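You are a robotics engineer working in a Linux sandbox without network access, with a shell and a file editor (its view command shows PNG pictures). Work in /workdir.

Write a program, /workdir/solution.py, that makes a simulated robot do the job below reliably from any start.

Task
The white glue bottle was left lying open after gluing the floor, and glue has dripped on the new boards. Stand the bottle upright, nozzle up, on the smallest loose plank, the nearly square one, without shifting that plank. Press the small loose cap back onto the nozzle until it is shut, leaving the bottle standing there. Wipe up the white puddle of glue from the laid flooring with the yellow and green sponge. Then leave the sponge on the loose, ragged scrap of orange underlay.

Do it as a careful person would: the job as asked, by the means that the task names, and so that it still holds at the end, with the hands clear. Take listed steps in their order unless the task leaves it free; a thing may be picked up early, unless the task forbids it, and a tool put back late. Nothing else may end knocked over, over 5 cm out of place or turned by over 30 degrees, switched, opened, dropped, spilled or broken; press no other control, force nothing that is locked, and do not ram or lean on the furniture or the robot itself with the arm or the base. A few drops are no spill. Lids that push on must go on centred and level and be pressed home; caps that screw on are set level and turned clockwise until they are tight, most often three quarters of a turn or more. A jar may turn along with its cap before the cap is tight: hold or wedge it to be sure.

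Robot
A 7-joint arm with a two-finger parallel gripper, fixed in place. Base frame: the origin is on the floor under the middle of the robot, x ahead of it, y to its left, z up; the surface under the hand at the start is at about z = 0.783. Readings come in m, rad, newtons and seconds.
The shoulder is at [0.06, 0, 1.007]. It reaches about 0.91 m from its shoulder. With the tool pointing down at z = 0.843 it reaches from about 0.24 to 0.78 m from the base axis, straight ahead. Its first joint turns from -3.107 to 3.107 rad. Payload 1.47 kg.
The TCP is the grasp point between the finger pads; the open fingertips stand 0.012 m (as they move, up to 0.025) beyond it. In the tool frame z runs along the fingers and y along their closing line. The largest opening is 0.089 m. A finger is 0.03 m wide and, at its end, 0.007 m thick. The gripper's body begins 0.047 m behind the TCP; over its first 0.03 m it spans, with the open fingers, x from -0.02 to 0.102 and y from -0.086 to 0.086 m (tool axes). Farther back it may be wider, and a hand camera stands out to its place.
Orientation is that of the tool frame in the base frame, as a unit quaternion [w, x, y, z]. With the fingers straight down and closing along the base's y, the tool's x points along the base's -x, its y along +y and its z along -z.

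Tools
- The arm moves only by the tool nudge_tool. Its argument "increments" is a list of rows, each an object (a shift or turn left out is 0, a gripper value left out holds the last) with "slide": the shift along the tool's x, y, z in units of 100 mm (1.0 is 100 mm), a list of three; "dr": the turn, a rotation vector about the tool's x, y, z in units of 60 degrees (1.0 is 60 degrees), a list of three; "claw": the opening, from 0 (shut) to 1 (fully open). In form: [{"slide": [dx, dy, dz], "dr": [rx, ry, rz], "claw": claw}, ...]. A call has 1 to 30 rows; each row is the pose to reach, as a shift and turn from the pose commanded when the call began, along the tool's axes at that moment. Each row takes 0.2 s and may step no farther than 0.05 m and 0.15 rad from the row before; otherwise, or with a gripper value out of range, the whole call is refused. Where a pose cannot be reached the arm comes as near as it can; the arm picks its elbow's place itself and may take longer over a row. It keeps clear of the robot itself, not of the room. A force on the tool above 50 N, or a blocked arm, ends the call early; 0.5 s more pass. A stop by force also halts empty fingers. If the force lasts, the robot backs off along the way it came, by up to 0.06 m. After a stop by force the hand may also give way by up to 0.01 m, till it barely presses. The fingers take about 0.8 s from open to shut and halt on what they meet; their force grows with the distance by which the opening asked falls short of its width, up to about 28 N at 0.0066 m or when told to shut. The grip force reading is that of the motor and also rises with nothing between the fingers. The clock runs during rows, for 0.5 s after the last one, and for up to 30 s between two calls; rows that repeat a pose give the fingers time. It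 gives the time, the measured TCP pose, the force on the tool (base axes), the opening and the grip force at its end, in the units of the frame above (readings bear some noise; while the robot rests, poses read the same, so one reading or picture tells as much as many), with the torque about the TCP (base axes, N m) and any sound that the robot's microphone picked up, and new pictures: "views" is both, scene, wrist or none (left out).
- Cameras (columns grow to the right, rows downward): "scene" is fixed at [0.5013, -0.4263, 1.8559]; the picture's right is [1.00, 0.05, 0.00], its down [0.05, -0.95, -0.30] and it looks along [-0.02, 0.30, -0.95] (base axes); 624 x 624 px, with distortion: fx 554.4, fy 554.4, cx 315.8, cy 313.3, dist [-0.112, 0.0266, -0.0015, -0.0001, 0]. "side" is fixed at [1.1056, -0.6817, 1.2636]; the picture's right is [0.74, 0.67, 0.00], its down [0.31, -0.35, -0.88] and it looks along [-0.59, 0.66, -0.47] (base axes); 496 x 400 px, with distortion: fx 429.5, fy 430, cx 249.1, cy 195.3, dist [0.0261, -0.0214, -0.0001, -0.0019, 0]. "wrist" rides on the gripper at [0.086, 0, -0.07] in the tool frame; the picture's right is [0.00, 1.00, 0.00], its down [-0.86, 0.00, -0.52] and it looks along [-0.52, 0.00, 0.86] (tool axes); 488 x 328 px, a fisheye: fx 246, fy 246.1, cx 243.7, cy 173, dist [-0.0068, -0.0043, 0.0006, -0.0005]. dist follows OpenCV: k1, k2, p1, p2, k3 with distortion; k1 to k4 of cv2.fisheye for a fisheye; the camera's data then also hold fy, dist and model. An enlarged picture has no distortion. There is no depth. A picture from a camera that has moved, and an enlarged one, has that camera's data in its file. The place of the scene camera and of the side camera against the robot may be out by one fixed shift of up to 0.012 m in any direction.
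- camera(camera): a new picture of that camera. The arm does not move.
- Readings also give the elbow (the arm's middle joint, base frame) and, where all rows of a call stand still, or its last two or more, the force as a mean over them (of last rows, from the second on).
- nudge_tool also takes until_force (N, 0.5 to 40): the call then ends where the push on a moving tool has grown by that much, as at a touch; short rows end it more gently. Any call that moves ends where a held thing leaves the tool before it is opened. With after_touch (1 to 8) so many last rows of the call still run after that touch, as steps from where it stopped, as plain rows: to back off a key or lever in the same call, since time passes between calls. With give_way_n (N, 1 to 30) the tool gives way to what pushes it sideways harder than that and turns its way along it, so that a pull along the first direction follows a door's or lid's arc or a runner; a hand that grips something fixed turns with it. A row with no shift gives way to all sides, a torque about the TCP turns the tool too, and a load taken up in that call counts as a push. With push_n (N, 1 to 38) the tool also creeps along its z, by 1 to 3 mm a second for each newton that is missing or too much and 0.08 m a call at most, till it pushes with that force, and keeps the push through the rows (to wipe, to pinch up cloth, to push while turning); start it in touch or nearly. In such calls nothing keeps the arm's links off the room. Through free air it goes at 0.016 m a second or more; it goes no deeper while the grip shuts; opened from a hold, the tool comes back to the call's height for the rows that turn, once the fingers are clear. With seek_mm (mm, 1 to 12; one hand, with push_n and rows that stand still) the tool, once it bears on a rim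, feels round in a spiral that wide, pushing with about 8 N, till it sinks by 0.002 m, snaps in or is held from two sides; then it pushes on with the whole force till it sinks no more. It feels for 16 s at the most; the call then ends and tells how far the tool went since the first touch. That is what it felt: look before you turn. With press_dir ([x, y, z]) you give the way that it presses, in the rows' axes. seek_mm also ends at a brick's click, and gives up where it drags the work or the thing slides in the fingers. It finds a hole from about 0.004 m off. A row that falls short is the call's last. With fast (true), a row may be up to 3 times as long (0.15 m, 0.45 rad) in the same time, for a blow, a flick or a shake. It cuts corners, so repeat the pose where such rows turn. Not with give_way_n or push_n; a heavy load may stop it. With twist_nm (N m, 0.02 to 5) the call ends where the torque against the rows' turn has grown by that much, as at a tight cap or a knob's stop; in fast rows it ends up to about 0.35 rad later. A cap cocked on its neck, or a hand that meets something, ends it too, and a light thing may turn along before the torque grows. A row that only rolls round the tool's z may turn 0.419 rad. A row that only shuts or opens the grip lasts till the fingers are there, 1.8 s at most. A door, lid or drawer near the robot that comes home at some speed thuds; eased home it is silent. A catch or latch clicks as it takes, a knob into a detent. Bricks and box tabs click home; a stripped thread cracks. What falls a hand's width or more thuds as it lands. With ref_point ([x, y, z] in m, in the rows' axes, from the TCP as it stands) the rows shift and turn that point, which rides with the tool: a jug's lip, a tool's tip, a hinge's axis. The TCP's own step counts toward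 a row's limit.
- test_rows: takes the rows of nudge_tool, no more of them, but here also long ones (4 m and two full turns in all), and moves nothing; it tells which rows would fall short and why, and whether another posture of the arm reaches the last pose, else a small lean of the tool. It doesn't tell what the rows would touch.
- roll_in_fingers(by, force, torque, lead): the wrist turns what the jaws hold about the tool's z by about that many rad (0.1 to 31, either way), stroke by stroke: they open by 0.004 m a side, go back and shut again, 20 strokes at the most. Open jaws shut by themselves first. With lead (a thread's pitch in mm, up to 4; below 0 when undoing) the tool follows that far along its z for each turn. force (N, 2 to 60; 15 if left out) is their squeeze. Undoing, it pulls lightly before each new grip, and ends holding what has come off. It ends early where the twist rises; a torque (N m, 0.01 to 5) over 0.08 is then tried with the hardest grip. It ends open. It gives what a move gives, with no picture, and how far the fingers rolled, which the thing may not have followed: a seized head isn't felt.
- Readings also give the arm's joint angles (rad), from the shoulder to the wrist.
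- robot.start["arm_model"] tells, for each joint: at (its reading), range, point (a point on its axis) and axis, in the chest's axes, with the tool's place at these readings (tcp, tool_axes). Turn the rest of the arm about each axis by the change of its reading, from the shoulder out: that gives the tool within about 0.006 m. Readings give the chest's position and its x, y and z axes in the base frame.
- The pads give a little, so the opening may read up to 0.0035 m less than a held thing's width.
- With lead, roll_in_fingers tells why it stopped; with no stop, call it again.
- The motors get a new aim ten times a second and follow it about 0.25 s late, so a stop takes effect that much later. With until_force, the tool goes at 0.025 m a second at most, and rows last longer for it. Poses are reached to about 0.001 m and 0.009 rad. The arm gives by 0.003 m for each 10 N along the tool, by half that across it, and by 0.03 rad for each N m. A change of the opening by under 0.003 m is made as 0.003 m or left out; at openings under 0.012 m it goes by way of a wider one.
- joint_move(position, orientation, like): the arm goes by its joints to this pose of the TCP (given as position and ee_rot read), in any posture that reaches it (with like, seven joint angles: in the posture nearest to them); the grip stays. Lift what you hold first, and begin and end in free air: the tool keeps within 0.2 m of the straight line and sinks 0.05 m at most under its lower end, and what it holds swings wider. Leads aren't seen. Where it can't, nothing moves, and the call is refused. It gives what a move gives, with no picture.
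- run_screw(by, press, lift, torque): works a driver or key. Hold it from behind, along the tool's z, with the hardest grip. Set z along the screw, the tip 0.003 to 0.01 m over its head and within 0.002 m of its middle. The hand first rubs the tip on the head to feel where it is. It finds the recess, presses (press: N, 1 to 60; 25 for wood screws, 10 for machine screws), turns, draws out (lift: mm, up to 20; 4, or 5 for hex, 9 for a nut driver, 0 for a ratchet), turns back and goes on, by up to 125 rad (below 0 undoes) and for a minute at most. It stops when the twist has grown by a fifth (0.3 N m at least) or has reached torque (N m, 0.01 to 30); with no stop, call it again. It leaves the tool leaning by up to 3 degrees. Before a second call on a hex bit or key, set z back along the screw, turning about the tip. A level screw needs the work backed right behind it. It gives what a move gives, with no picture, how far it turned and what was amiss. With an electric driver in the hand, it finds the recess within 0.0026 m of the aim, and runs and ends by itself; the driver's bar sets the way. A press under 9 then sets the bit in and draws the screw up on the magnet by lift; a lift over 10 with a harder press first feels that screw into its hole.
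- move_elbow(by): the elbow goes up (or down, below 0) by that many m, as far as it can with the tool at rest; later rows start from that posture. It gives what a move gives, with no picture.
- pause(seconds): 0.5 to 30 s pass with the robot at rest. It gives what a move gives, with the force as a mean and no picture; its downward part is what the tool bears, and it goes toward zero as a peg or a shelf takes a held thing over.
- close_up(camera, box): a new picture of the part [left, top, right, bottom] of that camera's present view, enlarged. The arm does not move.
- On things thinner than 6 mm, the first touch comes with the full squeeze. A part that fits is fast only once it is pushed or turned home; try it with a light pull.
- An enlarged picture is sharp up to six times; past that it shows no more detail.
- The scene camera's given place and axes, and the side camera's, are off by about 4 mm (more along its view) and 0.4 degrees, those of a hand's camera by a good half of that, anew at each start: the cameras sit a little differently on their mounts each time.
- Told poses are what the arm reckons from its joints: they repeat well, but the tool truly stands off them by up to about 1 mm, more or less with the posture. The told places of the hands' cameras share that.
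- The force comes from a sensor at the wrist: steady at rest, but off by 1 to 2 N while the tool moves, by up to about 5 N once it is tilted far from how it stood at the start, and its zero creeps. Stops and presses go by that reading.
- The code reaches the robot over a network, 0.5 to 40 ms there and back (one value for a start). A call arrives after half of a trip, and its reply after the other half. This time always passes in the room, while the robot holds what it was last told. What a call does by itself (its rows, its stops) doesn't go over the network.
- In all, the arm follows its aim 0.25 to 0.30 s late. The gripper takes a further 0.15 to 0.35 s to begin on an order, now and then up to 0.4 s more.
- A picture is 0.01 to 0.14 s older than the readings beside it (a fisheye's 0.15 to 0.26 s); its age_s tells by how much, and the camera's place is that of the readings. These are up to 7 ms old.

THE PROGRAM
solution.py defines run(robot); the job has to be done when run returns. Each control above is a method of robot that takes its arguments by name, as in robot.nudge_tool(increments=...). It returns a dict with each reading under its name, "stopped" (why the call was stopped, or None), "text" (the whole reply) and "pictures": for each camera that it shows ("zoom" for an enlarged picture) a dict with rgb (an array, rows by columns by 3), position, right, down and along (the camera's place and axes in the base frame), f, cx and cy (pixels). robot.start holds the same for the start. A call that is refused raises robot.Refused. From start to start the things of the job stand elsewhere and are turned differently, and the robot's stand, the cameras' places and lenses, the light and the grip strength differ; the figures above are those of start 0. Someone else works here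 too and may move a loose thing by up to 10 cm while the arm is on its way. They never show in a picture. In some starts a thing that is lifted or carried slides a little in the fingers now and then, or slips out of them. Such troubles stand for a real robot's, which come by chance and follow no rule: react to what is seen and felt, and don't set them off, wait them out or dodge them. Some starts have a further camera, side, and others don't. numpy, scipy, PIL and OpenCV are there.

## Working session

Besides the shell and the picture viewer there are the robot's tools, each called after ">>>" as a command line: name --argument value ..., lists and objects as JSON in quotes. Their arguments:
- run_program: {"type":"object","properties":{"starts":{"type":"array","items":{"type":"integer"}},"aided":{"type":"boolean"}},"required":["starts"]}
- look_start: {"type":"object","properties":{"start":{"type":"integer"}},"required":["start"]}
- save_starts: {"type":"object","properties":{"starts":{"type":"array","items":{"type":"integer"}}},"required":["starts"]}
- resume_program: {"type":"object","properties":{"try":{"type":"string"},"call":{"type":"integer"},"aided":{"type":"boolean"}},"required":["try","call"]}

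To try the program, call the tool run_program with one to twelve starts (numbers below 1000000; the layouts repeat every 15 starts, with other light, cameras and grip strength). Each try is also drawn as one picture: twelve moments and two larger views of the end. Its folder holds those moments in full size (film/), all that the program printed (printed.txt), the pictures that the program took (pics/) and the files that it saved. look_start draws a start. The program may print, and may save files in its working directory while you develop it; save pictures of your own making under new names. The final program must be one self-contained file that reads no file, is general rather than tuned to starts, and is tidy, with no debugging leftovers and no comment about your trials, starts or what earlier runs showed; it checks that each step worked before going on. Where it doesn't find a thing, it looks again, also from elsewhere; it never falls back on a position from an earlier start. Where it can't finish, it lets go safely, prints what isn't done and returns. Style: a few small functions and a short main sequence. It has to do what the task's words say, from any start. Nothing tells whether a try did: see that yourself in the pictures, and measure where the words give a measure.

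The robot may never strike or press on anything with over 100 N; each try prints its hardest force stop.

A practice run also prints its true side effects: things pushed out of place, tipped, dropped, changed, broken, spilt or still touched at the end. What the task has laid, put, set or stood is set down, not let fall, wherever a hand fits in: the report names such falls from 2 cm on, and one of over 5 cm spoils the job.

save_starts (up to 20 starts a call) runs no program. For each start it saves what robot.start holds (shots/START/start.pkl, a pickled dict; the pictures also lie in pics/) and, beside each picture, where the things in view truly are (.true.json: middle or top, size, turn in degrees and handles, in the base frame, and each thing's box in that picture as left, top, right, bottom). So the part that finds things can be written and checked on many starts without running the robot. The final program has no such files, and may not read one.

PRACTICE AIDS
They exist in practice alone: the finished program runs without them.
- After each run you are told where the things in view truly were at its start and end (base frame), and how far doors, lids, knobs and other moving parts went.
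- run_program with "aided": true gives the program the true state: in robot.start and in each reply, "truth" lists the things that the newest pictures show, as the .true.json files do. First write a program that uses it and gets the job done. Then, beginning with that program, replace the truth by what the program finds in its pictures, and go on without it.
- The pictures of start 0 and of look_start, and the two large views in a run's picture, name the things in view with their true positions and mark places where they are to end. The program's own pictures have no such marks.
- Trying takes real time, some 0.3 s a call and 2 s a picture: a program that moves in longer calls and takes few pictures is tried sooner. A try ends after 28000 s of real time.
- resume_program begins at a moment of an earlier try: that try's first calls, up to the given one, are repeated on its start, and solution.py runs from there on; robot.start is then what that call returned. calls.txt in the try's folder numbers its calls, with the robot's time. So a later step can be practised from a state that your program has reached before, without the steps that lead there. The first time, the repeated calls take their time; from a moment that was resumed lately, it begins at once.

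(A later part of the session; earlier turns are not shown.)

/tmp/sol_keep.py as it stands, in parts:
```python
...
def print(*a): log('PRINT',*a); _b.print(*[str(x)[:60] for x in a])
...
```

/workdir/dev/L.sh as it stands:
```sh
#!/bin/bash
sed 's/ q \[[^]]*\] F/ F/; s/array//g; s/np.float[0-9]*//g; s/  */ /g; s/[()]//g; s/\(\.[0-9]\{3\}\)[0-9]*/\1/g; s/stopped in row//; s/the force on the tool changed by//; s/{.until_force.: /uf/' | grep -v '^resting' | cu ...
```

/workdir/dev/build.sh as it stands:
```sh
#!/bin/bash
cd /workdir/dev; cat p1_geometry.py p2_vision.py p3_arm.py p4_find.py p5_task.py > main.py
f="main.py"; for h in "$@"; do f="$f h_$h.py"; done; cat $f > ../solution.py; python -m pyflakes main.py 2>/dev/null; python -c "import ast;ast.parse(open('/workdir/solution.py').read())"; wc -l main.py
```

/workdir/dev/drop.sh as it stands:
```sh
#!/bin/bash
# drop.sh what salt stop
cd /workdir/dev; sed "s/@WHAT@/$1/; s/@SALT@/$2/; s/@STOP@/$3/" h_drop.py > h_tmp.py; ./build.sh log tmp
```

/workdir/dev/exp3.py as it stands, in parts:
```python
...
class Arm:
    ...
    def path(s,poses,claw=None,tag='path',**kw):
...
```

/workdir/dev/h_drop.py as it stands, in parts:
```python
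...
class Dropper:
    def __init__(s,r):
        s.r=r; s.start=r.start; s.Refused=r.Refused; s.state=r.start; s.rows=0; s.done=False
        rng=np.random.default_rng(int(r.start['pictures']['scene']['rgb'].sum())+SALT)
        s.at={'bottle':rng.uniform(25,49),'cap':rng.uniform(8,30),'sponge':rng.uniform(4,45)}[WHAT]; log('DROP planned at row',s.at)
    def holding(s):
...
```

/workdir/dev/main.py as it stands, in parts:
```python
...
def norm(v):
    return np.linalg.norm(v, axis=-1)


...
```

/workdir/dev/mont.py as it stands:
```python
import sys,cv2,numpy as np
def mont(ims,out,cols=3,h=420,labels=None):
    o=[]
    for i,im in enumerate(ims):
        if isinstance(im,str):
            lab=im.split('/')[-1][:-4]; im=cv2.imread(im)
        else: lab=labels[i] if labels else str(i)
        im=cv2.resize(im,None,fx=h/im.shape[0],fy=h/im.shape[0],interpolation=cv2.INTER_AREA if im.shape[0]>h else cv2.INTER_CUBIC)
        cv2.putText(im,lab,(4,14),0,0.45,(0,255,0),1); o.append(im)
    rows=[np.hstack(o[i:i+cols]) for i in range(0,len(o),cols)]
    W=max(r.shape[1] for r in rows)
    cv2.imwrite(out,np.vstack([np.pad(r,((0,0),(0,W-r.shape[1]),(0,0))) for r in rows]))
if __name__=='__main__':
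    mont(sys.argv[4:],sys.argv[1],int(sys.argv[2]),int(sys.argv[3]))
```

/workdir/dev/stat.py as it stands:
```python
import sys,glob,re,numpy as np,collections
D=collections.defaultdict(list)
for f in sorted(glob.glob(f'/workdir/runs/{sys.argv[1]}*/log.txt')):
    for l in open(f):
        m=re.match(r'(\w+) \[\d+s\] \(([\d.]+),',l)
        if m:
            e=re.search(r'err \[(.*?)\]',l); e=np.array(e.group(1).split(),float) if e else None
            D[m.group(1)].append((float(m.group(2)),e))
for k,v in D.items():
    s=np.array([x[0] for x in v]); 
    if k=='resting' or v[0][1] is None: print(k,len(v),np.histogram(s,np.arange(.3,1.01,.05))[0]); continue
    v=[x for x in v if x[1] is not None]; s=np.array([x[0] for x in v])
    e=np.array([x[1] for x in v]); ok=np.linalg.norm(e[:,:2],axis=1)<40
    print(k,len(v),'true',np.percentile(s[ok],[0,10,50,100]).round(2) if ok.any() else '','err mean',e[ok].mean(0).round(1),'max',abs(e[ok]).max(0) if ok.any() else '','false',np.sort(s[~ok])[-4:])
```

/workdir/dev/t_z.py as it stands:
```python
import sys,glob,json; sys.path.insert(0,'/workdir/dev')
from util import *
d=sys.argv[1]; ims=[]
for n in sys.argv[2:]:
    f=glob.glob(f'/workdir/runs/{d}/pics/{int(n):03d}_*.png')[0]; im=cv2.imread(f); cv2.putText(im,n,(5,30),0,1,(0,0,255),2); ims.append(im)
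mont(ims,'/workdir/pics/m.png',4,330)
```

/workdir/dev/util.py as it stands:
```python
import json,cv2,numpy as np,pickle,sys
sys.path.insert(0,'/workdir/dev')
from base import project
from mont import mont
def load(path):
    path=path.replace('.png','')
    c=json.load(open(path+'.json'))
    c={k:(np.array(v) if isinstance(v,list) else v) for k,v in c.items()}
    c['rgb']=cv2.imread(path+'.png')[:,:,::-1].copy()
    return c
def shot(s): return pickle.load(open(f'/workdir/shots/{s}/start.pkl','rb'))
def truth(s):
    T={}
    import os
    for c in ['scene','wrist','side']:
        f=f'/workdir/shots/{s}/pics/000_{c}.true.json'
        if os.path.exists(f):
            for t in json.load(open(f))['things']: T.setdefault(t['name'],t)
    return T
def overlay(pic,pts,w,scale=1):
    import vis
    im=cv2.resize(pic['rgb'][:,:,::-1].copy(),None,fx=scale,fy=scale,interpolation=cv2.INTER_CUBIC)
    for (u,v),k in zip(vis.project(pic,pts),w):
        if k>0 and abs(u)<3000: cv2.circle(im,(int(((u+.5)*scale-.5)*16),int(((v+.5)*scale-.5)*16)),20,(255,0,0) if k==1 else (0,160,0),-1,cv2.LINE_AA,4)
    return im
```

>>> run_program --starts '[154,155,156,157,158,159,160,161,162,164]' --aided true

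```text
start 154: the program ran to its end; ended at 209 s after 116 calls; force stops 0; side effects: sponge was laid on the spill, not wiped over it; picture: runs/022_start154/film.png
truly, at the start (base frame, m): floor glue bottle middle [0.75, 0.178, 0.813], turned -73.0 degrees; short plank middle [0.378, 0.137, 0.79], turned 0.0 degrees; sponge middle [0.332, -0.01, 0.814]; underlay scrap middle [0.704, -0.385, 0.799], turned -25.0 degrees; nozzle cap middle [0.58, 0.0, 0.796], turned -90.0 degrees
truly, at the end (base frame, m): floor glue bottle middle [0.38, 0.136, 0.917], turned -135.0 degrees; short plank middle [0.378, 0.137, 0.79], turned 0.0 degrees; sponge middle [0.332, -0.01, 0.814]; underlay scrap middle [0.704, -0.385, 0.799], turned -25.0 degrees; nozzle cap middle [0.58, 0.0, 0.796], turned -90.0 degrees
DROPPED bottle
Looking again: the fingers lost their hold
STOOD

start 155: the program ran to its end; ended at 221 s after 142 calls; force stops 0; side effects: sponge was laid on the spill, not wiped over it; picture: runs/022_start155/film.png
truly, at the start (base frame, m): floor glue bottle middle [0.7, 0.278, 0.813], turned -73.0 degrees; short plank middle [0.328, 0.237, 0.79], turned 0.0 degrees; sponge middle [0.274, 0.077, 0.814]; underlay scrap middle [0.641, -0.357, 0.799], turned -130.0 degrees; nozzle cap middle [0.53, 0.1, 0.796], turned -90.0 degrees
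truly, at the end (base frame, m): floor glue bottle middle [0.331, 0.242, 0.917], turned -129.0 degrees; short plank middle [0.328, 0.237, 0.79], turned 0.0 degrees; sponge middle [0.274, 0.077, 0.814]; underlay scrap middle [0.641, -0.357, 0.799], turned -130.0 degrees; nozzle cap middle [0.53, 0.1, 0.796], turned -90.0 degrees
DROPPED bottle
Looking again: the fingers lost their hold
STOOD

start 156: the program ran to its end; ended at 484 s after 293 calls; force stops 0; side effects: sponge was laid on the spill, not wiped over it; picture: runs/022_start156/film.png
truly, at the start (base frame, m): floor glue bottle middle [0.75, 0.328, 0.813], turned -73.0 degrees; short plank middle [0.378, 0.287, 0.79], turned 0.0 degrees; sponge middle [0.314, 0.132, 0.814]; underlay scrap middle [0.768, -0.265, 0.799], turned -32.0 degrees; nozzle cap middle [0.58, 0.15, 0.796], turned -90.0 degrees; full plank middle [0.705, 0.542, 0.82], turned -82.0 degrees; full plank middle [0.701, 0.533, 0.805], turned -83.0 degrees; full plank middle [0.697, 0.524, 0.79], turned -84.0 degrees
truly, at the end (base frame, m): floor glue bottle middle [0.391, 0.384, 0.813], turned -85.0 degrees; short plank middle [0.377, 0.279, 0.79], turned 0.0 degrees; sponge middle [0.314, 0.132, 0.814]; underlay scrap middle [0.768, -0.265, 0.799], turned -32.0 degrees
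DROPPED bottle
Looking again: the fingers lost their hold
Looking again: something is in the way of the fingers
Looking again: something is in the way of the fingers
Looking again: something is in the way of the fingers
Looking again: something is in the way of the fingers
Looking again: something is in the way of the fingers
Looking again: something is in the way of the fingers
Looking again: something is in the way of the fingers
Looking again: something is in the way of the fingers
Not done: standing the bottle on the plank; shutting the cap; wiping u

start 157: the program ran to its end; ended at 202 s after 122 calls; force stops 0; side effects: sponge was laid on the spill, not wiped over it; picture: runs/022_start157/film.png
truly, at the start (base frame, m): floor glue bottle middle [0.8, 0.128, 0.813], turned -73.0 degrees; short plank middle [0.428, 0.087, 0.79], turned 0.0 degrees; sponge middle [0.478, -0.145, 0.814]; underlay scrap middle [0.707, -0.456, 0.799], turned -3.0 degrees; nozzle cap middle [0.63, -0.05, 0.796], turned -90.0 degrees
truly, at the end (base frame, m): floor glue bottle middle [0.431, 0.091, 0.917], turned 28.0 degrees; short plank middle [0.428, 0.087, 0.79], turned 0.0 degrees; sponge middle [0.478, -0.145, 0.814]; underlay scrap middle [0.707, -0.456, 0.799], turned -3.0 degrees; nozzle cap middle [0.63, -0.05, 0.796], turned -90.0 degrees
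DROPPED bottle
Looking again: the fingers lost their hold
STOOD

start 158: the program ran to its end; ended at 225 s after 145 calls; force stops 0; side effects: sponge was laid on the spill, not wiped over it; picture: runs/022_start158/film.png
truly, at the start (base frame, m): floor glue bottle middle [0.75, 0.078, 0.813], turned -73.0 degrees; short plank middle [0.378, 0.037, 0.79], turned 0.0 degrees; sponge middle [0.434, -0.093, 0.814]; underlay scrap middle [0.701, -0.502, 0.799], turned 69.0 degrees; nozzle cap middle [0.58, -0.1, 0.796], turned -90.0 degrees; full plank middle [0.705, 0.292, 0.82], turned -82.0 degrees; full plank middle [0.701, 0.283, 0.805], turned -83.0 degrees; full plank middle [0.697, 0.274, 0.79], turned -84.0 degrees
truly, at the end (base frame, m): floor glue bottle middle [0.379, 0.035, 0.917], turned 20.0 degrees; short plank middle [0.378, 0.037, 0.79], turned 0.0 degrees; sponge middle [0.434, -0.093, 0.814]; underlay scrap middle [0.701, -0.502, 0.799], turned 69.0 degrees; nozzle cap middle [0.58, -0.1, 0.796], turned -90.0 degrees
DROPPED bottle
Looking again: the fingers lost their hold
STOOD

start 159: the program ran to its end; ended at 214 s after 116 calls; force stops 0; side effects: sponge was laid on the spill, not wiped over it; picture: runs/022_start159/film.png
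truly, at the start (base frame, m): floor glue bottle middle [0.75, 0.428, 0.813], turned -73.0 degrees; short plank middle [0.378, 0.387, 0.79], turned 0.0 degrees; sponge middle [0.361, 0.233, 0.814]; underlay scrap middle [0.772, -0.169, 0.799], turned -161.0 degrees; nozzle cap middle [0.58, 0.25, 0.796], turned -90.0 degrees
truly, at the end (base frame, m): floor glue bottle middle [0.38, 0.391, 0.917], turned -142.0 degrees; short plank middle [0.378, 0.388, 0.79], turned 0.0 degrees; sponge middle [0.361, 0.233, 0.814]; underlay scrap middle [0.772, -0.169, 0.799], turned -161.0 degrees; nozzle cap middle [0.58, 0.25, 0.796], turned -90.0 degrees
DROPPED bottle
Looking again: the fingers lost their hold
STOOD

start 160: the program ran to its end; ended at 222 s after 140 calls; force stops 0; side effects: sponge was laid on the spill, not wiped over it; picture: runs/022_start160/film.png
truly, at the start (base frame, m): floor glue bottle middle [0.7, 0.128, 0.813], turned -73.0 degrees; short plank middle [0.328, 0.087, 0.79], turned 0.0 degrees; sponge middle [0.251, -0.057, 0.814]; underlay scrap middle [0.621, -0.416, 0.799], turned 175.0 degrees
truly, at the end (base frame, m): floor glue bottle middle [0.33, 0.09, 0.917], turned 25.0 degrees; short plank middle [0.328, 0.087, 0.79], turned 0.0 degrees; sponge middle [0.251, -0.057, 0.814]; underlay scrap middle [0.621, -0.416, 0.799], turned 175.0 degrees; nozzle cap middle [0.53, -0.05, 0.796], turned -90.0 degrees
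DROPPED bottle
Looking again: the fingers lost their hold
STOOD

start 161: the program ran to its end; ended at 208 s after 120 calls; force stops 0; side effects: sponge was laid on the spill, not wiped over it; picture: runs/022_start161/film.png
truly, at the start (base frame, m): floor glue bottle middle [0.7, 0.078, 0.813], turned -73.0 degrees; short plank middle [0.328, 0.037, 0.79], turned 0.0 degrees; sponge middle [0.337, -0.115, 0.814]; underlay scrap middle [0.57, -0.579, 0.799], turned -101.0 degrees; nozzle cap middle [0.53, -0.1, 0.796], turned -90.0 degrees
truly, at the end (base frame, m): floor glue bottle middle [0.333, 0.043, 0.917], turned 6.0 degrees; short plank middle [0.328, 0.038, 0.79], turned 0.0 degrees; sponge middle [0.337, -0.115, 0.814]; underlay scrap middle [0.57, -0.579, 0.799], turned -101.0 degrees; nozzle cap middle [0.53, -0.1, 0.796], turned -90.0 degrees
DROPPED bottle
Looking again: the fingers lost their hold
STOOD

start 162: the program ran to its end; ended at 238 s after 148 calls; force stops 0; side effects: sponge was laid on the spill, not wiped over it; picture: runs/022_start162/film.png
truly, at the start (base frame, m): floor glue bottle middle [0.75, 0.078, 0.813], turned -73.0 degrees; short plank middle [0.378, 0.037, 0.79], turned 0.0 degrees; sponge middle [0.335, -0.092, 0.814]; underlay scrap middle [0.607, -0.456, 0.799], turned -6.0 degrees; nozzle cap middle [0.58, -0.1, 0.796], turned -90.0 degrees
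truly, at the end (base frame, m): floor glue bottle middle [0.377, 0.04, 0.917], turned -51.0 degrees; short plank middle [0.377, 0.037, 0.79], turned 0.0 degrees; sponge middle [0.335, -0.092, 0.814]; underlay scrap middle [0.607, -0.456, 0.799], turned -6.0 degrees; nozzle cap middle [0.58, -0.1, 0.796], turned -90.0 degrees
DROPPED bottle
Looking again: the fingers lost their hold
STOOD

start 164: the program ran to its end; ended at 146 s after 83 calls; force stops 0; side effects: sponge was laid on the spill, not wiped over it; picture: runs/022_start164/film.png
truly, at the start (base frame, m): floor glue bottle middle [0.8, 0.078, 0.813], turned -73.0 degrees; short plank middle [0.428, 0.037, 0.79], turned 0.0 degrees; sponge middle [0.342, -0.304, 0.814]; underlay scrap middle [0.667, -0.448, 0.799], turned 9.0 degrees; nozzle cap middle [0.63, -0.1, 0.796], turned -90.0 degrees
truly, at the end (base frame, m): floor glue bottle middle [0.429, 0.042, 0.917], turned 20.0 degrees; short plank middle [0.428, 0.037, 0.79], turned 0.0 degrees; sponge middle [0.342, -0.304, 0.814]; underlay scrap middle [0.667, -0.448, 0.799], turned 9.0 degrees; nozzle cap middle [0.63, -0.1, 0.796], turned -90.0 degrees
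DROPPED bottle
Looking again: the fingers lost their hold
STOOD
```

```bash
cd /workdir; for d in runs/022*; do echo "${d: -3} $(grep 'DROP planned' $d/log.txt | cut -c21-25) $(grep -A60 DROPPED $d/log.txt | grep -m1 '^bottle_in ' | dev/L.sh 120)"; done; grep -m1 -B6 "PRINT.*in the way" runs/022_start156/log.txt | dev/L.sh; python dev/t_z.py 022_start156 $(ls runs/022_start156/pics | grep wrist.png | tail -4 | cut -c1-3)
```

```text
154 28.96 bottle_in [236s] 0.68, [0.539 , 0.161, 0.828], [ 0.548, -0.836, 0. ] err [ 2.2 0.1 15.5] tilt 90
155 32.63 bottle_in [287s] 0.29, [0.195, 0.294, 0.813], [0.994, 0.108, 0. ] err [-183.1 51.5 -88.5] tilt 0
156 38.15 bottle_in [244s] 0.66, [0.505, 0.396, 0.813], [-0.996, -0.078, 0. ] err [-4.2 3.5 0.5] tilt 90
157 36.44 bottle_in [245s] 0.68, [0.595, 0.039, 0.783 ], [0., 0., 1.] err [4.4 0.4 0. ] tilt 0
158 31.66 bottle_in [247s] 0.29, [0.197, 0.287, 0.828], [ 0.138, -0.990, 0. ] err [-329.1 185.3 -73.5] tilt 0
159 31.46 bottle_in [251s] 0.68, [0.521, 0.426, 0.828], [ 0.741, -0.670, 0. ] err [-0. 7.6 15.5] tilt 90
160 32.84 bottle_in [252s] 0.35, [0.784 , 0.016, 0.828], [ 0.980, -0.195, 0. ] err [413.7 -51.1 -73.5] tilt 0
161 36.19 bottle_in [233s] 0.63, [0.474, 0.027 , 0.828], [-0.943, 0.332, 0. ] err [ 5.4 -4.5 0.5] tilt 90
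162 37.31 bottle_in [228s] 0.63, [0.496, 0.019, 0.828], [-0.967, 0.254 , 0. ] err [5.5 6.3 0.5] tilt 90
164 43.24 bottle_in [250s] 0.63, [0.439, 0.048 , 0.798 ], [0., 0., 1.] err [10.8 6. 0. ] tilt 0
 89 joint 156.9 [0.362, 0.382, 1.13] F [0.0, 0.3, -0.1] 0.088 0.1 
 90 nudge 158.5 [0.361, 0.382, 1.130] F [0.4, 0.1, -0.7] 0.088 0.0 
 91 nudge 160.8 [0.361, 0.382, 0.875] F [0.1, 0.4, -1.5] 0.088 0.0 
bottle_near [299s] 0.65, [0.513, 0.393, 0.814], [-0.996, -0.080, 0.012] err [4.2 0.1 2.5] tilt 90
 93 nudge 167.4 [0.368, 0.382, 0.869] F [0.4, 0.3, -1.1] 0.088 0.2 
 94 nudge 169.5 [0.378, 0.382, 0.844] F [0.8, -0.4, 0.4] 0.088 0.7 uf5}  2:  
PRINT Looking again: something is in the way of the fingers
```

View /workdir/pics/m.png

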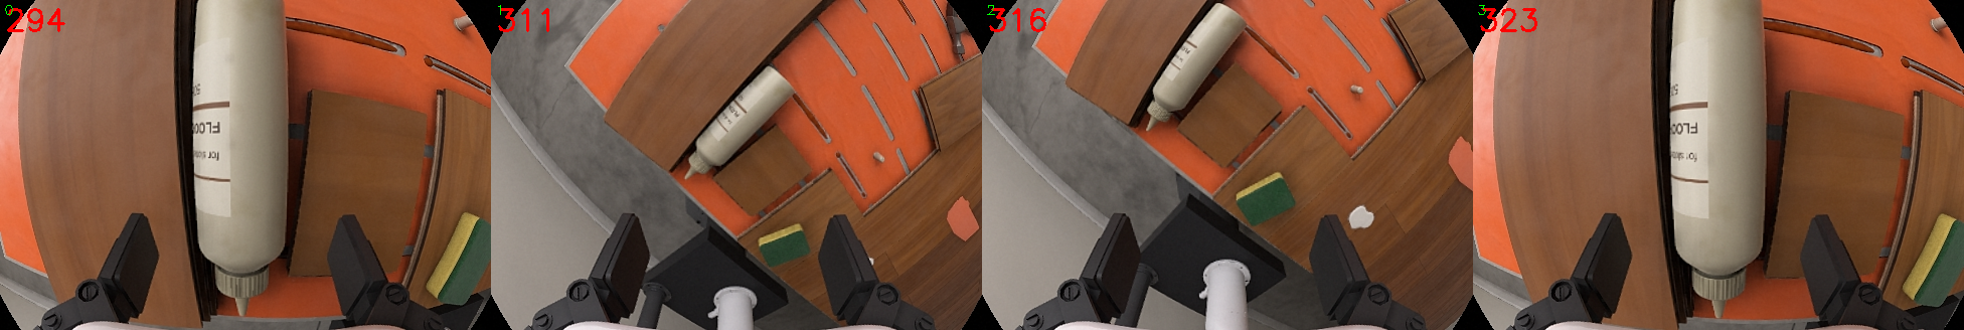

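```bash
cd /workdir/dev; sed -i "s/'cap':rng.uniform(8,30)/'cap':rng.uniform(10,27)/" h_drop.py; ./drop.sh cap 1 2; grep -A22 "cap_in .*err" ../runs/020_start139/log.txt | grep -B12 -A12 -m1 cap_in_hand | ./L.sh 100
```

```text
998 main.py
 101 nudge 127.6 [0.117, 0.325, 1.129] F [0.2, -0.2, 0.3] 0.088 0.0 
 102 joint 129.8 [0.584, 0.0, 1.129] F [0.0, -0.1, 0.0] 0.088 0.0 
 103 nudge 130.6 [0.584, 0.003, 1.130] F [0.2, 0.0, 0.4] 0.088 0.0 
 104 nudge 132.9 [0.584, 0.002, 0.888] F [0.0, 0.0, 0.6] 0.088 0.0 
cap_in [140s] 0.7, [0.579, 0.000, 0.783 ], [0., 0., 1.] err [-0.1 0.7 0.5] tilt 0
 107 nudge 135.5 [0.579, 0.000, 0.858] F [0.3, -0.1, 0.3] 0.088 0.1 
 108 nudge 137.0 [0.579, 0.000, 0.858] F [0.3, -0.2, 0.2] 0.035 0.1 
 109 nudge 139.1 [0.579, 0.000, 0.818] F [0.1, 0.0, 0.3] 0.035 0.1 uf5} 
 110 nudge 140.5 [0.579, 0.000, 0.818] F [-0.1, -0.1, 0.3] 0.014 28.2 
 111 nudge 141.8 [0.58, 0.000, 0.848] F [0.1, -0.3, 0.1] 0.014 28.1 
 112 nudge 144.4 [0.580, 0.002, 1.130] F [0.2, -0.1, 0.2] 0.014 27.4 
cap_in_hand [146s] 0.52, [-0.000, 0.000, 0.033], [ 0.026, -0.014, -0.999] err [-0.7 0.5 1.4] tilt 1
 115 nudge 146.8 [0.383, 0.139, 1.127] F [0.0, -0.4, 0.2] 0.014 27.6 
 116 nudge 147.8 [0.359, 0.129, 1.102] F [0.0, 0.0, 0.1] 0.014 27.4 
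 117 nudge 148.5 [0.358, 0.127, 1.101] F [0.2, 0.1, 0.1] 0.014 27.5 
neck_near [149s] 0.58, [0.384, 0.139 , 0.798 ], [0., 0., 1.] err [-0.9 -0. 0. ] tilt 0
cap_in_hand [151s] 0.6, [-0.000, 0.000, 0.033 ], [ 0.027, -0.011, -0.999] err [-0.8 -0.2 1.2] tilt 2
 122 nudge 149.7 [0.358, 0.128, 1.102] F [0.2, -0.1, 0.3] 0.014 27.9 
 123 nudge 151.0 [0.383, 0.138, 1.074] F [-0.2, -0.3, 0.3] 0.014 27.7 
 124 nudge 153.2 [0.383, 0.139, 1.06] F [0.0, -0.1, 0.2] 0.014 27.5 uf3} 
 125 nudge 155.6 [0.383, 0.139, 1.049] F [-0.5, -0.7, 0.9] 0.014 27.8 uf18}  8:  {'heard': 'snap'}
 126 nudge 156.9 [0.383, 0.139, 1.049] F [0.3, -0.3, 0.1] 0.040 0.1 
 127 nudge 158.2 [0.380, 0.137, 1.149] F [0.2, -0.2, 0.2] 0.040 0.0 
 128 nudge 159.7 [0.380, 0.138, 1.15] F [0.2, -0.3, 0.3] 0.088 0.1 
```

>>> run_program --starts '[165,166,167,168,169,170,171,172,173,174]' --aided true

```text
start 165: the program ran to its end; ended at 613 s after 425 calls; force stops 0; side effects: sponge was laid on the spill, not wiped over it; picture: runs/023_start165/film.png
truly, at the start (base frame, m): floor glue bottle middle [0.7, 0.178, 0.813], turned -73.0 degrees; short plank middle [0.328, 0.137, 0.79], turned 0.0 degrees; sponge middle [0.258, -0.026, 0.814]; underlay scrap middle [0.645, -0.337, 0.799], turned -2.0 degrees; nozzle cap middle [0.53, 0.0, 0.796], turned -90.0 degrees
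truly, at the end (base frame, m): floor glue bottle middle [0.33, 0.134, 0.917], turned -149.0 degrees; short plank middle [0.328, 0.137, 0.79], turned 0.0 degrees; sponge middle [0.258, -0.026, 0.814]; underlay scrap middle [0.645, -0.337, 0.799], turned -2.0 degrees
DROPPED cap
Looking again: the fingers lost their hold
Looking again: the fingers did not close on the thing
CAPPED

start 166: the program ran to its end; ended at 300 s after 221 calls; force stops 0; side effects: sponge was laid on the spill, not wiped over it; picture: runs/023_start166/film.png
truly, at the start (base frame, m): floor glue bottle middle [0.75, 0.178, 0.813], turned -73.0 degrees; short plank middle [0.378, 0.137, 0.79], turned 0.0 degrees; sponge middle [0.383, -0.022, 0.814]; underlay scrap middle [0.605, -0.461, 0.799], turned 61.0 degrees; nozzle cap middle [0.58, 0.0, 0.796], turned -90.0 degrees
truly, at the end (base frame, m): floor glue bottle middle [0.38, 0.138, 0.917], turned -153.0 degrees; short plank middle [0.378, 0.137, 0.79], turned 0.0 degrees; sponge middle [0.383, -0.022, 0.814]; underlay scrap middle [0.605, -0.461, 0.799], turned 61.0 degrees
DROPPED cap
Looking again: the fingers lost their hold
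CAPPED

start 167: the program ran to its end; ended at 456 s after 308 calls; force stops 0; side effects: sponge was laid on the spill, not wiped over it; picture: runs/023_start167/film.png
truly, at the start (base frame, m): floor glue bottle middle [0.75, 0.128, 0.813], turned -73.0 degrees; short plank middle [0.378, 0.087, 0.79], turned 0.0 degrees; sponge middle [0.403, -0.135, 0.814]; underlay scrap middle [0.706, -0.488, 0.799], turned -46.0 degrees; nozzle cap middle [0.58, -0.05, 0.796], turned -90.0 degrees
truly, at the end (base frame, m): floor glue bottle middle [0.377, 0.085, 0.917], turned -161.0 degrees; short plank middle [0.378, 0.087, 0.79], turned 0.0 degrees; sponge middle [0.403, -0.135, 0.814]; underlay scrap middle [0.706, -0.488, 0.799], turned -46.0 degrees
DROPPED cap
Looking again: the fingers lost their hold
CAPPED

start 168: the program ran to its end; ended at 275 s after 197 calls; force stops 0; side effects: sponge was laid on the spill, not wiped over it; picture: runs/023_start168/film.png
truly, at the start (base frame, m): floor glue bottle middle [0.7, 0.128, 0.813], turned -73.0 degrees; short plank middle [0.328, 0.087, 0.79], turned 0.0 degrees; sponge middle [0.347, -0.067, 0.814]; underlay scrap middle [0.559, -0.489, 0.799], turned -107.0 degrees; nozzle cap middle [0.53, -0.05, 0.796], turned -90.0 degrees
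truly, at the end (base frame, m): floor glue bottle middle [0.329, 0.088, 0.917], turned 34.0 degrees; short plank middle [0.328, 0.087, 0.79], turned 0.0 degrees; sponge middle [0.347, -0.067, 0.814]; underlay scrap middle [0.559, -0.489, 0.799], turned -107.0 degrees
DROPPED cap
Looking again: the fingers lost their hold
CAPPED

start 169: the program ran to its end; ended at 349 s after 259 calls; force stops 0; side effects: sponge was laid on the spill, not wiped over it; picture: runs/023_start169/film.png
truly, at the start (base frame, m): floor glue bottle middle [0.75, 0.178, 0.813], turned -73.0 degrees; short plank middle [0.378, 0.137, 0.79], turned 0.0 degrees; sponge middle [0.332, -0.01, 0.814]; underlay scrap middle [0.704, -0.385, 0.799], turned -25.0 degrees; nozzle cap middle [0.58, 0.0, 0.796], turned -90.0 degrees
truly, at the end (base frame, m): floor glue bottle middle [0.381, 0.137, 0.917], turned -153.0 degrees; short plank middle [0.378, 0.137, 0.79], turned 0.0 degrees; sponge middle [0.332, -0.01, 0.814]; underlay scrap middle [0.704, -0.385, 0.799], turned -25.0 degrees
DROPPED cap
Looking again: the fingers lost their hold
CAPPED

start 170: the program ran to its end; ended at 318 s after 222 calls; force stops 0; side effects: sponge was laid on the spill, not wiped over it; picture: runs/023_start170/film.png
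truly, at the start (base frame, m): floor glue bottle middle [0.7, 0.278, 0.813], turned -73.0 degrees; short plank middle [0.328, 0.237, 0.79], turned 0.0 degrees; sponge middle [0.274, 0.077, 0.814]; underlay scrap middle [0.641, -0.357, 0.799], turned -130.0 degrees; nozzle cap middle [0.53, 0.1, 0.796], turned -90.0 degrees
truly, at the end (base frame, m): floor glue bottle middle [0.334, 0.241, 0.917], turned -134.0 degrees; short plank middle [0.328, 0.237, 0.79], turned 0.0 degrees; sponge middle [0.274, 0.077, 0.814]; underlay scrap middle [0.641, -0.357, 0.799], turned -130.0 degrees
DROPPED cap
Looking again: the fingers lost their hold
CAPPED

start 171: the program ran to its end; ended at 327 s after 235 calls; force stops 0; side effects: sponge was laid on the spill, not wiped over it; picture: runs/023_start171/film.png
truly, at the start (base frame, m): floor glue bottle middle [0.75, 0.328, 0.813], turned -73.0 degrees; short plank middle [0.378, 0.287, 0.79], turned 0.0 degrees; sponge middle [0.314, 0.132, 0.814]; underlay scrap middle [0.768, -0.265, 0.799], turned -32.0 degrees
truly, at the end (base frame, m): floor glue bottle middle [0.38, 0.292, 0.917], turned -134.0 degrees; short plank middle [0.378, 0.287, 0.79], turned 0.0 degrees; sponge middle [0.314, 0.132, 0.814]; underlay scrap middle [0.768, -0.265, 0.799], turned -32.0 degrees
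DROPPED cap
Looking again: the fingers lost their hold
CAPPED

start 172: the program ran to its end; ended at 712 s after 499 calls; force stops 0; side effects: glue bottle/cap tipped; sponge was laid on the spill, not wiped over it; picture: runs/023_start172/film.png
truly, at the start (base frame, m): floor glue bottle middle [0.8, 0.128, 0.813], turned -73.0 degrees; short plank middle [0.428, 0.087, 0.79], turned 0.0 degrees; sponge middle [0.478, -0.145, 0.814]; underlay scrap middle [0.707, -0.456, 0.799], turned -3.0 degrees
truly, at the end (base frame, m): floor glue bottle middle [0.575, -0.236, 0.917], turned -11.0 degrees; short plank middle [0.428, 0.088, 0.79], turned 0.0 degrees; sponge middle [0.478, -0.145, 0.814]; underlay scrap middle [0.707, -0.456, 0.799], turned -3.0 degrees; nozzle cap middle [0.762, -0.057, 0.79], turned -57.0 degrees
DROPPED cap
Looking again: the fingers lost their hold
Looking again: the cap is out of reach
Looking again: the cap is out of reach
Looking again: the cap is out of reach
Looking again: the cap is out of reach
Not done: shutting the cap; wiping up the glue; leaving the sponge on

start 173: the program ran to its end; ended at 390 s after 283 calls; force stops 0; side effects: sponge was laid on the spill, not wiped over it; picture: runs/023_start173/film.png
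truly, at the start (base frame, m): floor glue bottle middle [0.75, 0.078, 0.813], turned -73.0 degrees; short plank middle [0.378, 0.037, 0.79], turned 0.0 degrees; sponge middle [0.434, -0.093, 0.814]; underlay scrap middle [0.701, -0.501, 0.799], turned 69.0 degrees
truly, at the end (base frame, m): floor glue bottle middle [0.383, 0.037, 0.917], turned -169.0 degrees; short plank middle [0.377, 0.038, 0.79], turned 0.0 degrees; sponge middle [0.434, -0.093, 0.814]; underlay scrap middle [0.701, -0.501, 0.799], turned 69.0 degrees; nozzle cap middle [0.383, 0.037, 1.028], turned -55.0 degrees
DROPPED cap
Looking again: the fingers lost their hold
CAPPED

start 174: the program ran to its end; ended at 273 s after 198 calls; force stops 0; side effects: sponge was laid on the spill, not wiped over it; picture: runs/023_start174/film.png
truly, at the start (base frame, m): floor glue bottle middle [0.75, 0.428, 0.813], turned -73.0 degrees; short plank middle [0.378, 0.387, 0.79], turned 0.0 degrees; sponge middle [0.361, 0.233, 0.814]; underlay scrap middle [0.772, -0.169, 0.799], turned -161.0 degrees; nozzle cap middle [0.58, 0.25, 0.796], turned -90.0 degrees
truly, at the end (base frame, m): floor glue bottle middle [0.38, 0.39, 0.917], turned -126.0 degrees; short plank middle [0.378, 0.387, 0.79], turned 0.0 degrees; sponge middle [0.361, 0.233, 0.814]; underlay scrap middle [0.772, -0.169, 0.799], turned -161.0 degrees
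DROPPED cap
Looking again: the fingers lost their hold
CAPPED
```

```bash
cd /workdir; for d in runs/023*; do echo "== ${d: -3} $(grep DROPPED $d/log.txt | cut -c13-)"; sed -n '/DROPPED/,$p' $d/log.txt | grep "^cap_in \|^cap_on\|^PRINT\|^bare\|heard" | grep -v "lost their" | dev/L.sh 112 | sed 's/\[[0-9]*s\]//; s/ , /,/g; s/, /,/g; s/\[ /[/g'| head -$([[ $d =~ 165|172|167 ]] && echo 16 || echo 4) | grep -v "cap_on *0.[12]"; done; python dev/stat.py 023 | grep cap_
```

```text
== 165 [0.4178, 0.0777, 1.13]
cap_in  0.65,[0.322,0.031,0.806],[-0.963,0.255,-0.077] err [0.3 -7.5 0.7] tilt 95
cap_in  0.64,[0.322,0.038,0.806],[-0.963,0.256,-0.076] err [-0. 0.4 0.7] tilt 95
bare_floor  [0.476 -0.188 0.798] 
bare_floor  [0.278 -0.302 0.798] 
cap_in  0.64,[0.349,0.083,0.806],[0.004,-0.996,-0.079] err [40.3 28.2 0.6] tilt 95
PRINT Looking again: the fingers did not close on the thing
cap_in  0.62,[0.322,0.030,0.806],[-0.963,0.255,-0.077] err [0. -7.6 0.7] tilt 95
cap_in  0.6,[0.321,0.038,0.806],[-0.965,0.251,-0.069] err [-0.3 0.2 0.7] tilt 95
bare_floor  [0.476 -0.188 0.798] 
bare_floor  [0.278 -0.302 0.798] 
cap_in  0.62,[0.321,0.038,0.806],[-0.963,0.256,-0.076] err [-0.5 -0.2 0.7] tilt 95
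cap_in  0.65,[0.284,-0.328,0.806],[-0.215,0.974,-0.067] err [1.4 -8.5 0.8] tilt 95
cap_in  0.66,[0.282,-0.319,0.806],[-0.214,0.974,-0.067] err [-0.3 0.8 0.8] tilt 95
== 166 [0.3785, 0.1377, 1.13]
cap_in  0.71,[0.410,0.115,0.783 ],[0.,0.,1.] err [-11.6 8.3 -14.5] tilt 0
cap_in  0.77,[0.421,0.107,0.798 ],[0.,0.,1.] err [-0.6 0. 0.5] tilt 0
 184 nudge 263.5 [0.386,0.140,1.049] F [-1.0,-0.5,1.5] 0.014 28.1 uf18}  8:  {'heard': 'snap'}
== 167 [0.3743, 0.0842, 1.1307]
cap_in  0.79,[0.406,0.047,0.783 ],[0.,0.,1.] err [-9.5 -10.7 -14.5] tilt 0
cap_in  0.68,[0.413,0.059,0.798 ],[0.,0.,1.] err [-2.4 1. 0.5] tilt 0
bare_floor  [0.515 -0.242 0.798] 
bare_floor  [0.314 -0.353 0.798] 
cap_in  0.77,[0.414,0.056,0.798 ],[0.,0.,1.] err [-1.8 -1.6 0.5] tilt 0
cap_in  0.75,[0.299,-0.376,0.783 ],[0.,0.,1.] err [-15.4 -21.9 -14.5] tilt 0
cap_in  0.68,[0.314,-0.354,0.798 ],[0.,0.,1.] err [-0.3 1. 0.5] tilt 0
 278 nudge 420.6 [0.376,0.085,1.050] F [0.5,0.0,0.0] 0.014 28.1 uf18}  8:  {'heard': 'snap'}
cap_on  0.6,[0.375,0.084,1.014 ],[0.,0.,1.] err [-1.5 -0.6 -0.5] tilt 0
== 168 [0.5279, -0.0524, 1.1294]
cap_in  0.63,[0.529,-0.056,0.783 ],[0.,0.,1.] err [0.4 -4.5 0.5] tilt 0
cap_in  0.7,[0.527,-0.051,0.783 ],[0.,0.,1.] err [-1.1 0.2 0.5] tilt 0
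 160 nudge 236.4 [0.328,0.088,1.050] F [-3.1,-0.3,17.3] 0.014 28.0 uf18} {'heard': 'snap'}
== 169 [0.4005, 0.1206, 1.1297]
cap_in  0.69,[0.606,-0.029,0.806],[0.712,-0.697,-0.079] err [8.7 5.7 15.6] tilt 95
cap_in  0.64,[0.595,-0.035,0.791],[0.705,-0.704,-0.079] err [-2.1 0.2 0.6] tilt 95
 224 nudge 305.9 [0.371,0.155,1.030] F [0.7,0.1,1.6] 0.015 27.7 uf18}  8:  {'heard': 'snap'}
== 170 [0.5275, 0.1031, 1.1296]
cap_in  0.6,[0.530,0.106,0.783 ],[0.,0.,1.] err [0.2 3. 0.5] tilt 0
cap_in  0.75,[0.529,0.104,0.783 ],[0.,0.,1.] err [-0.6 1.2 0.5] tilt 0
 186 nudge 281.2 [0.334,0.242,1.051] F [-1.9,-1.8,16.3] 0.013 28.2 uf18} {'heard': 'snap'}
== 171 [0.5784, 0.1491, 1.1302]
cap_in  0.61,[0.574,0.152,0.783 ],[0.,0.,1.] err [-4.1 1.6 0.5] tilt 0
cap_in  0.74,[0.579,0.15,0.783 ],[0.,0.,1.] err [0.4 -1. 0.5] tilt 0
 198 nudge 286.0 [0.381,0.292,1.050] F [-1.7,-0.7,16.8] 0.014 26.4 uf18} {'heard': 'snap'}
== 172 [0.6293, -0.0498, 1.1292]
cap_in  0.7,[0.773,-0.051,0.791],[-0.820,-0.566,-0.078] err [0.3 -2.2 0.7] tilt 95
cap_in  0.66,[0.773,-0.048,0.791],[-0.821,-0.565,-0.078] err [0.9 0.7 0.7] tilt 95
bare_floor  [0.578 -0.236 0.798] 
bare_floor  [0.374 -0.347 0.798] 
cap_in  0.66,[0.773,-0.049,0.791],[-0.818,-0.568,-0.078] err [0.8 0.2 0.6] tilt 95
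PRINT Looking again: the cap is out of reach
cap_in  0.7,[0.773,-0.051,0.791],[-0.820,-0.566,-0.078] err [0.3 -2.2 0.7] tilt 95
cap_in  0.64,[0.774,-0.048,0.791],[-0.819,-0.567,-0.078] err [1.1 1. 0.7] tilt 95
bare_floor  [0.575 -0.236 0.798] 
bare_floor  [0.374 -0.347 0.798] 
cap_in  0.67,[0.773,-0.049,0.791],[-0.825,-0.560,-0.067 ] err [0.7 -0. 0.8] tilt 95
PRINT Looking again: the cap is out of reach
cap_in  0.7,[0.773,-0.051,0.791],[-0.821,-0.565,-0.078] err [0.3 -2.2 0.7] tilt 95
== 173 [0.3834, 0.0375, 1.1299]
cap_in  0.66,[0.598,-0.051,0.806],[0.934,-0.348,-0.074] err [-0.1 4.2 15.7] tilt 95
cap_in  0.63,[0.598,-0.056,0.791],[0.933,-0.352,-0.072] err [-0.1 -1. 0.7] tilt 95
 226 nudge 321.8 [0.379,0.057,1.031] F [1.0,-0.2,1.0] 0.015 25.2 uf18}  8:  {'heard': 'snap'}
== 174 [0.5707, 0.2439, 1.1304]
cap_in  0.66,[0.57,0.251,0.783 ],[0.,0.,1.] err [-1. 6.9 0.5] tilt 0
cap_in  0.75,[0.570,0.243,0.783 ],[0.,0.,1.] err [-0.8 -1.4 0.5] tilt 0
 161 nudge 234.7 [0.379,0.39,1.050] F [-1.5,-1.8,14.1] 0.014 25.2 uf18} {'heard': 'snap'}
cap_in 69 true [0.57 0.62 0.69 0.79] err mean [-0.7 -0.7  0.6] max [15.4 21.9 15.7] false [0.64]
cap_on 35 true [0.6  0.61 0.63 0.65] err mean [-1.1 -0.4  0. ] max [2.6 1.3 0.6] false [0.27 0.28 0.29 0.3 ]
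cap_in_hand 26 true [0.43 0.44 0.55 0.64] err mean [-0.6 -0.4  0.6] max [3.  2.7 3.1] false []
```

```bash
cd /workdir; python - <<'E'
import sys,glob,json; sys.path.insert(0,'/workdir/dev')
from util import *
d='023_start165'; W=sorted(glob.glob(f'/workdir/runs/{d}/pics/*_wrist.png'))
W=[f for f in W if json.load(open(f[:-4]+'.json'))['position'][2]<1.0 and np.linalg.norm(np.array(json.load(open(f[:-4]+'.json'))['position'])[:2]-[.32,.04])<.12]
print(W); n=int(W[0][-13:-10]); ims=[cv2.imread(W[0])]+[cv2.imread(f) for f in glob.glob(f'/workdir/runs/{d}/pics/{n+1:03d}*.png')]
ims.append(cv2.imread(sorted(glob.glob('/workdir/runs/023_start172/pics/*scene.png'))[-1]))
mont(ims,'/workdir/pics/m.png',3,380)
E
```

```text
['/workdir/runs/023_start165/pics/183_wrist.png', '/workdir/runs/023_start165/pics/203_wrist.png', '/workdir/runs/023_start165/pics/256_wrist.png', '/workdir/runs/023_start165/pics/307_wrist.png', '/workdir/runs/023_start165/pics/326_wrist.png', '/workdir/runs/023_start165/pics/377_wrist.png']
```

View /workdir/pics/m.png

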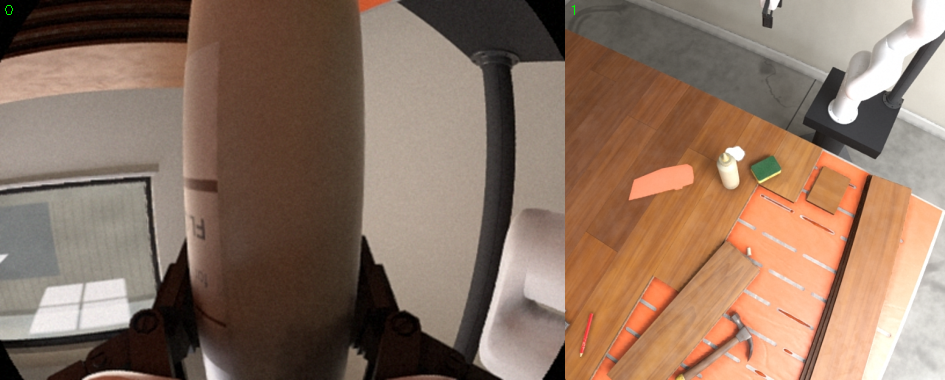

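```bash
cd /workdir; python dev/t_z.py 023_start165 203 204 256 257 2>&1 | tail -1; grep -B8 -A8 "PRINT.*did not close" runs/023_start165/log.txt | dev/L.sh 120
```

```text
IndexError: list index out of range
 180 nudge 263.1 [0.301, 0.045, 1.131] F [0.4, 0.1, 0.1] 0.088 0.0 
 181 nudge 263.8 [0.302, 0.044, 1.129] F [0.0, -0.2, 0.3] 0.088 0.0 
 182 joint 269.3 [0.349, 0.063, 1.130] F [0.0, -0.1, 0.5] 0.088 0.1 
 183 nudge 270.0 [0.349, 0.063, 1.130] F [0.0, -0.1, 0.5] 0.088 0.0 
 184 nudge 272.4 [0.348, 0.063, 0.864] F [0.2, -0.1, 0.7] 0.088 0.0 
 185 nudge 273.9 [0.348, 0.063, 0.864] F [0.1, -0.1, 0.5] 0.034 0.0 
 186 nudge 276.0 [0.349, 0.063, 0.824] F [0.0, 0.0, 0.5] 0.034 0.0 uf5} 
 187 nudge 277.3 [0.349, 0.063, 0.824] F [0.2, 0.1, 0.8] 0.0 22.7 
PRINT Looking again: the fingers did not close on the thing
 188 nudge 279.1 [0.349, 0.063, 0.824] F [0.2, 0.1, 0.7] 0.088 0.1 
 189 nudge 280.4 [0.349, 0.064, 0.924] F [0.0, -0.1, 0.5] 0.088 0.1 
 190 nudge 282.3 [0.350, 0.064, 1.129] F [0.1, 0.1, 0.1] 0.088 0.0 
 191 nudge 283.1 [0.350, 0.064, 1.130] F [0.2, 0.0, 0.3] 0.088 0.1 
 192 nudge 283.8 [0.350, 0.064, 1.130] F [0.3, 0.0, 0.3] 0.088 0.0 
 193 joint 286.5 [0.116, 0.325, 1.129] F [0.3, 0.2, 0.5] 0.088 0.1 
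 194 nudge 287.2 [0.116, 0.325, 1.130] F [0.3, 0.0, 0.4] 0.088 0.1 
plank_in [398s] 0.97, [0.327, 0.13 , 0.798 ], 0.0 err [-0.5 -7. 8. ] tilt 0
```

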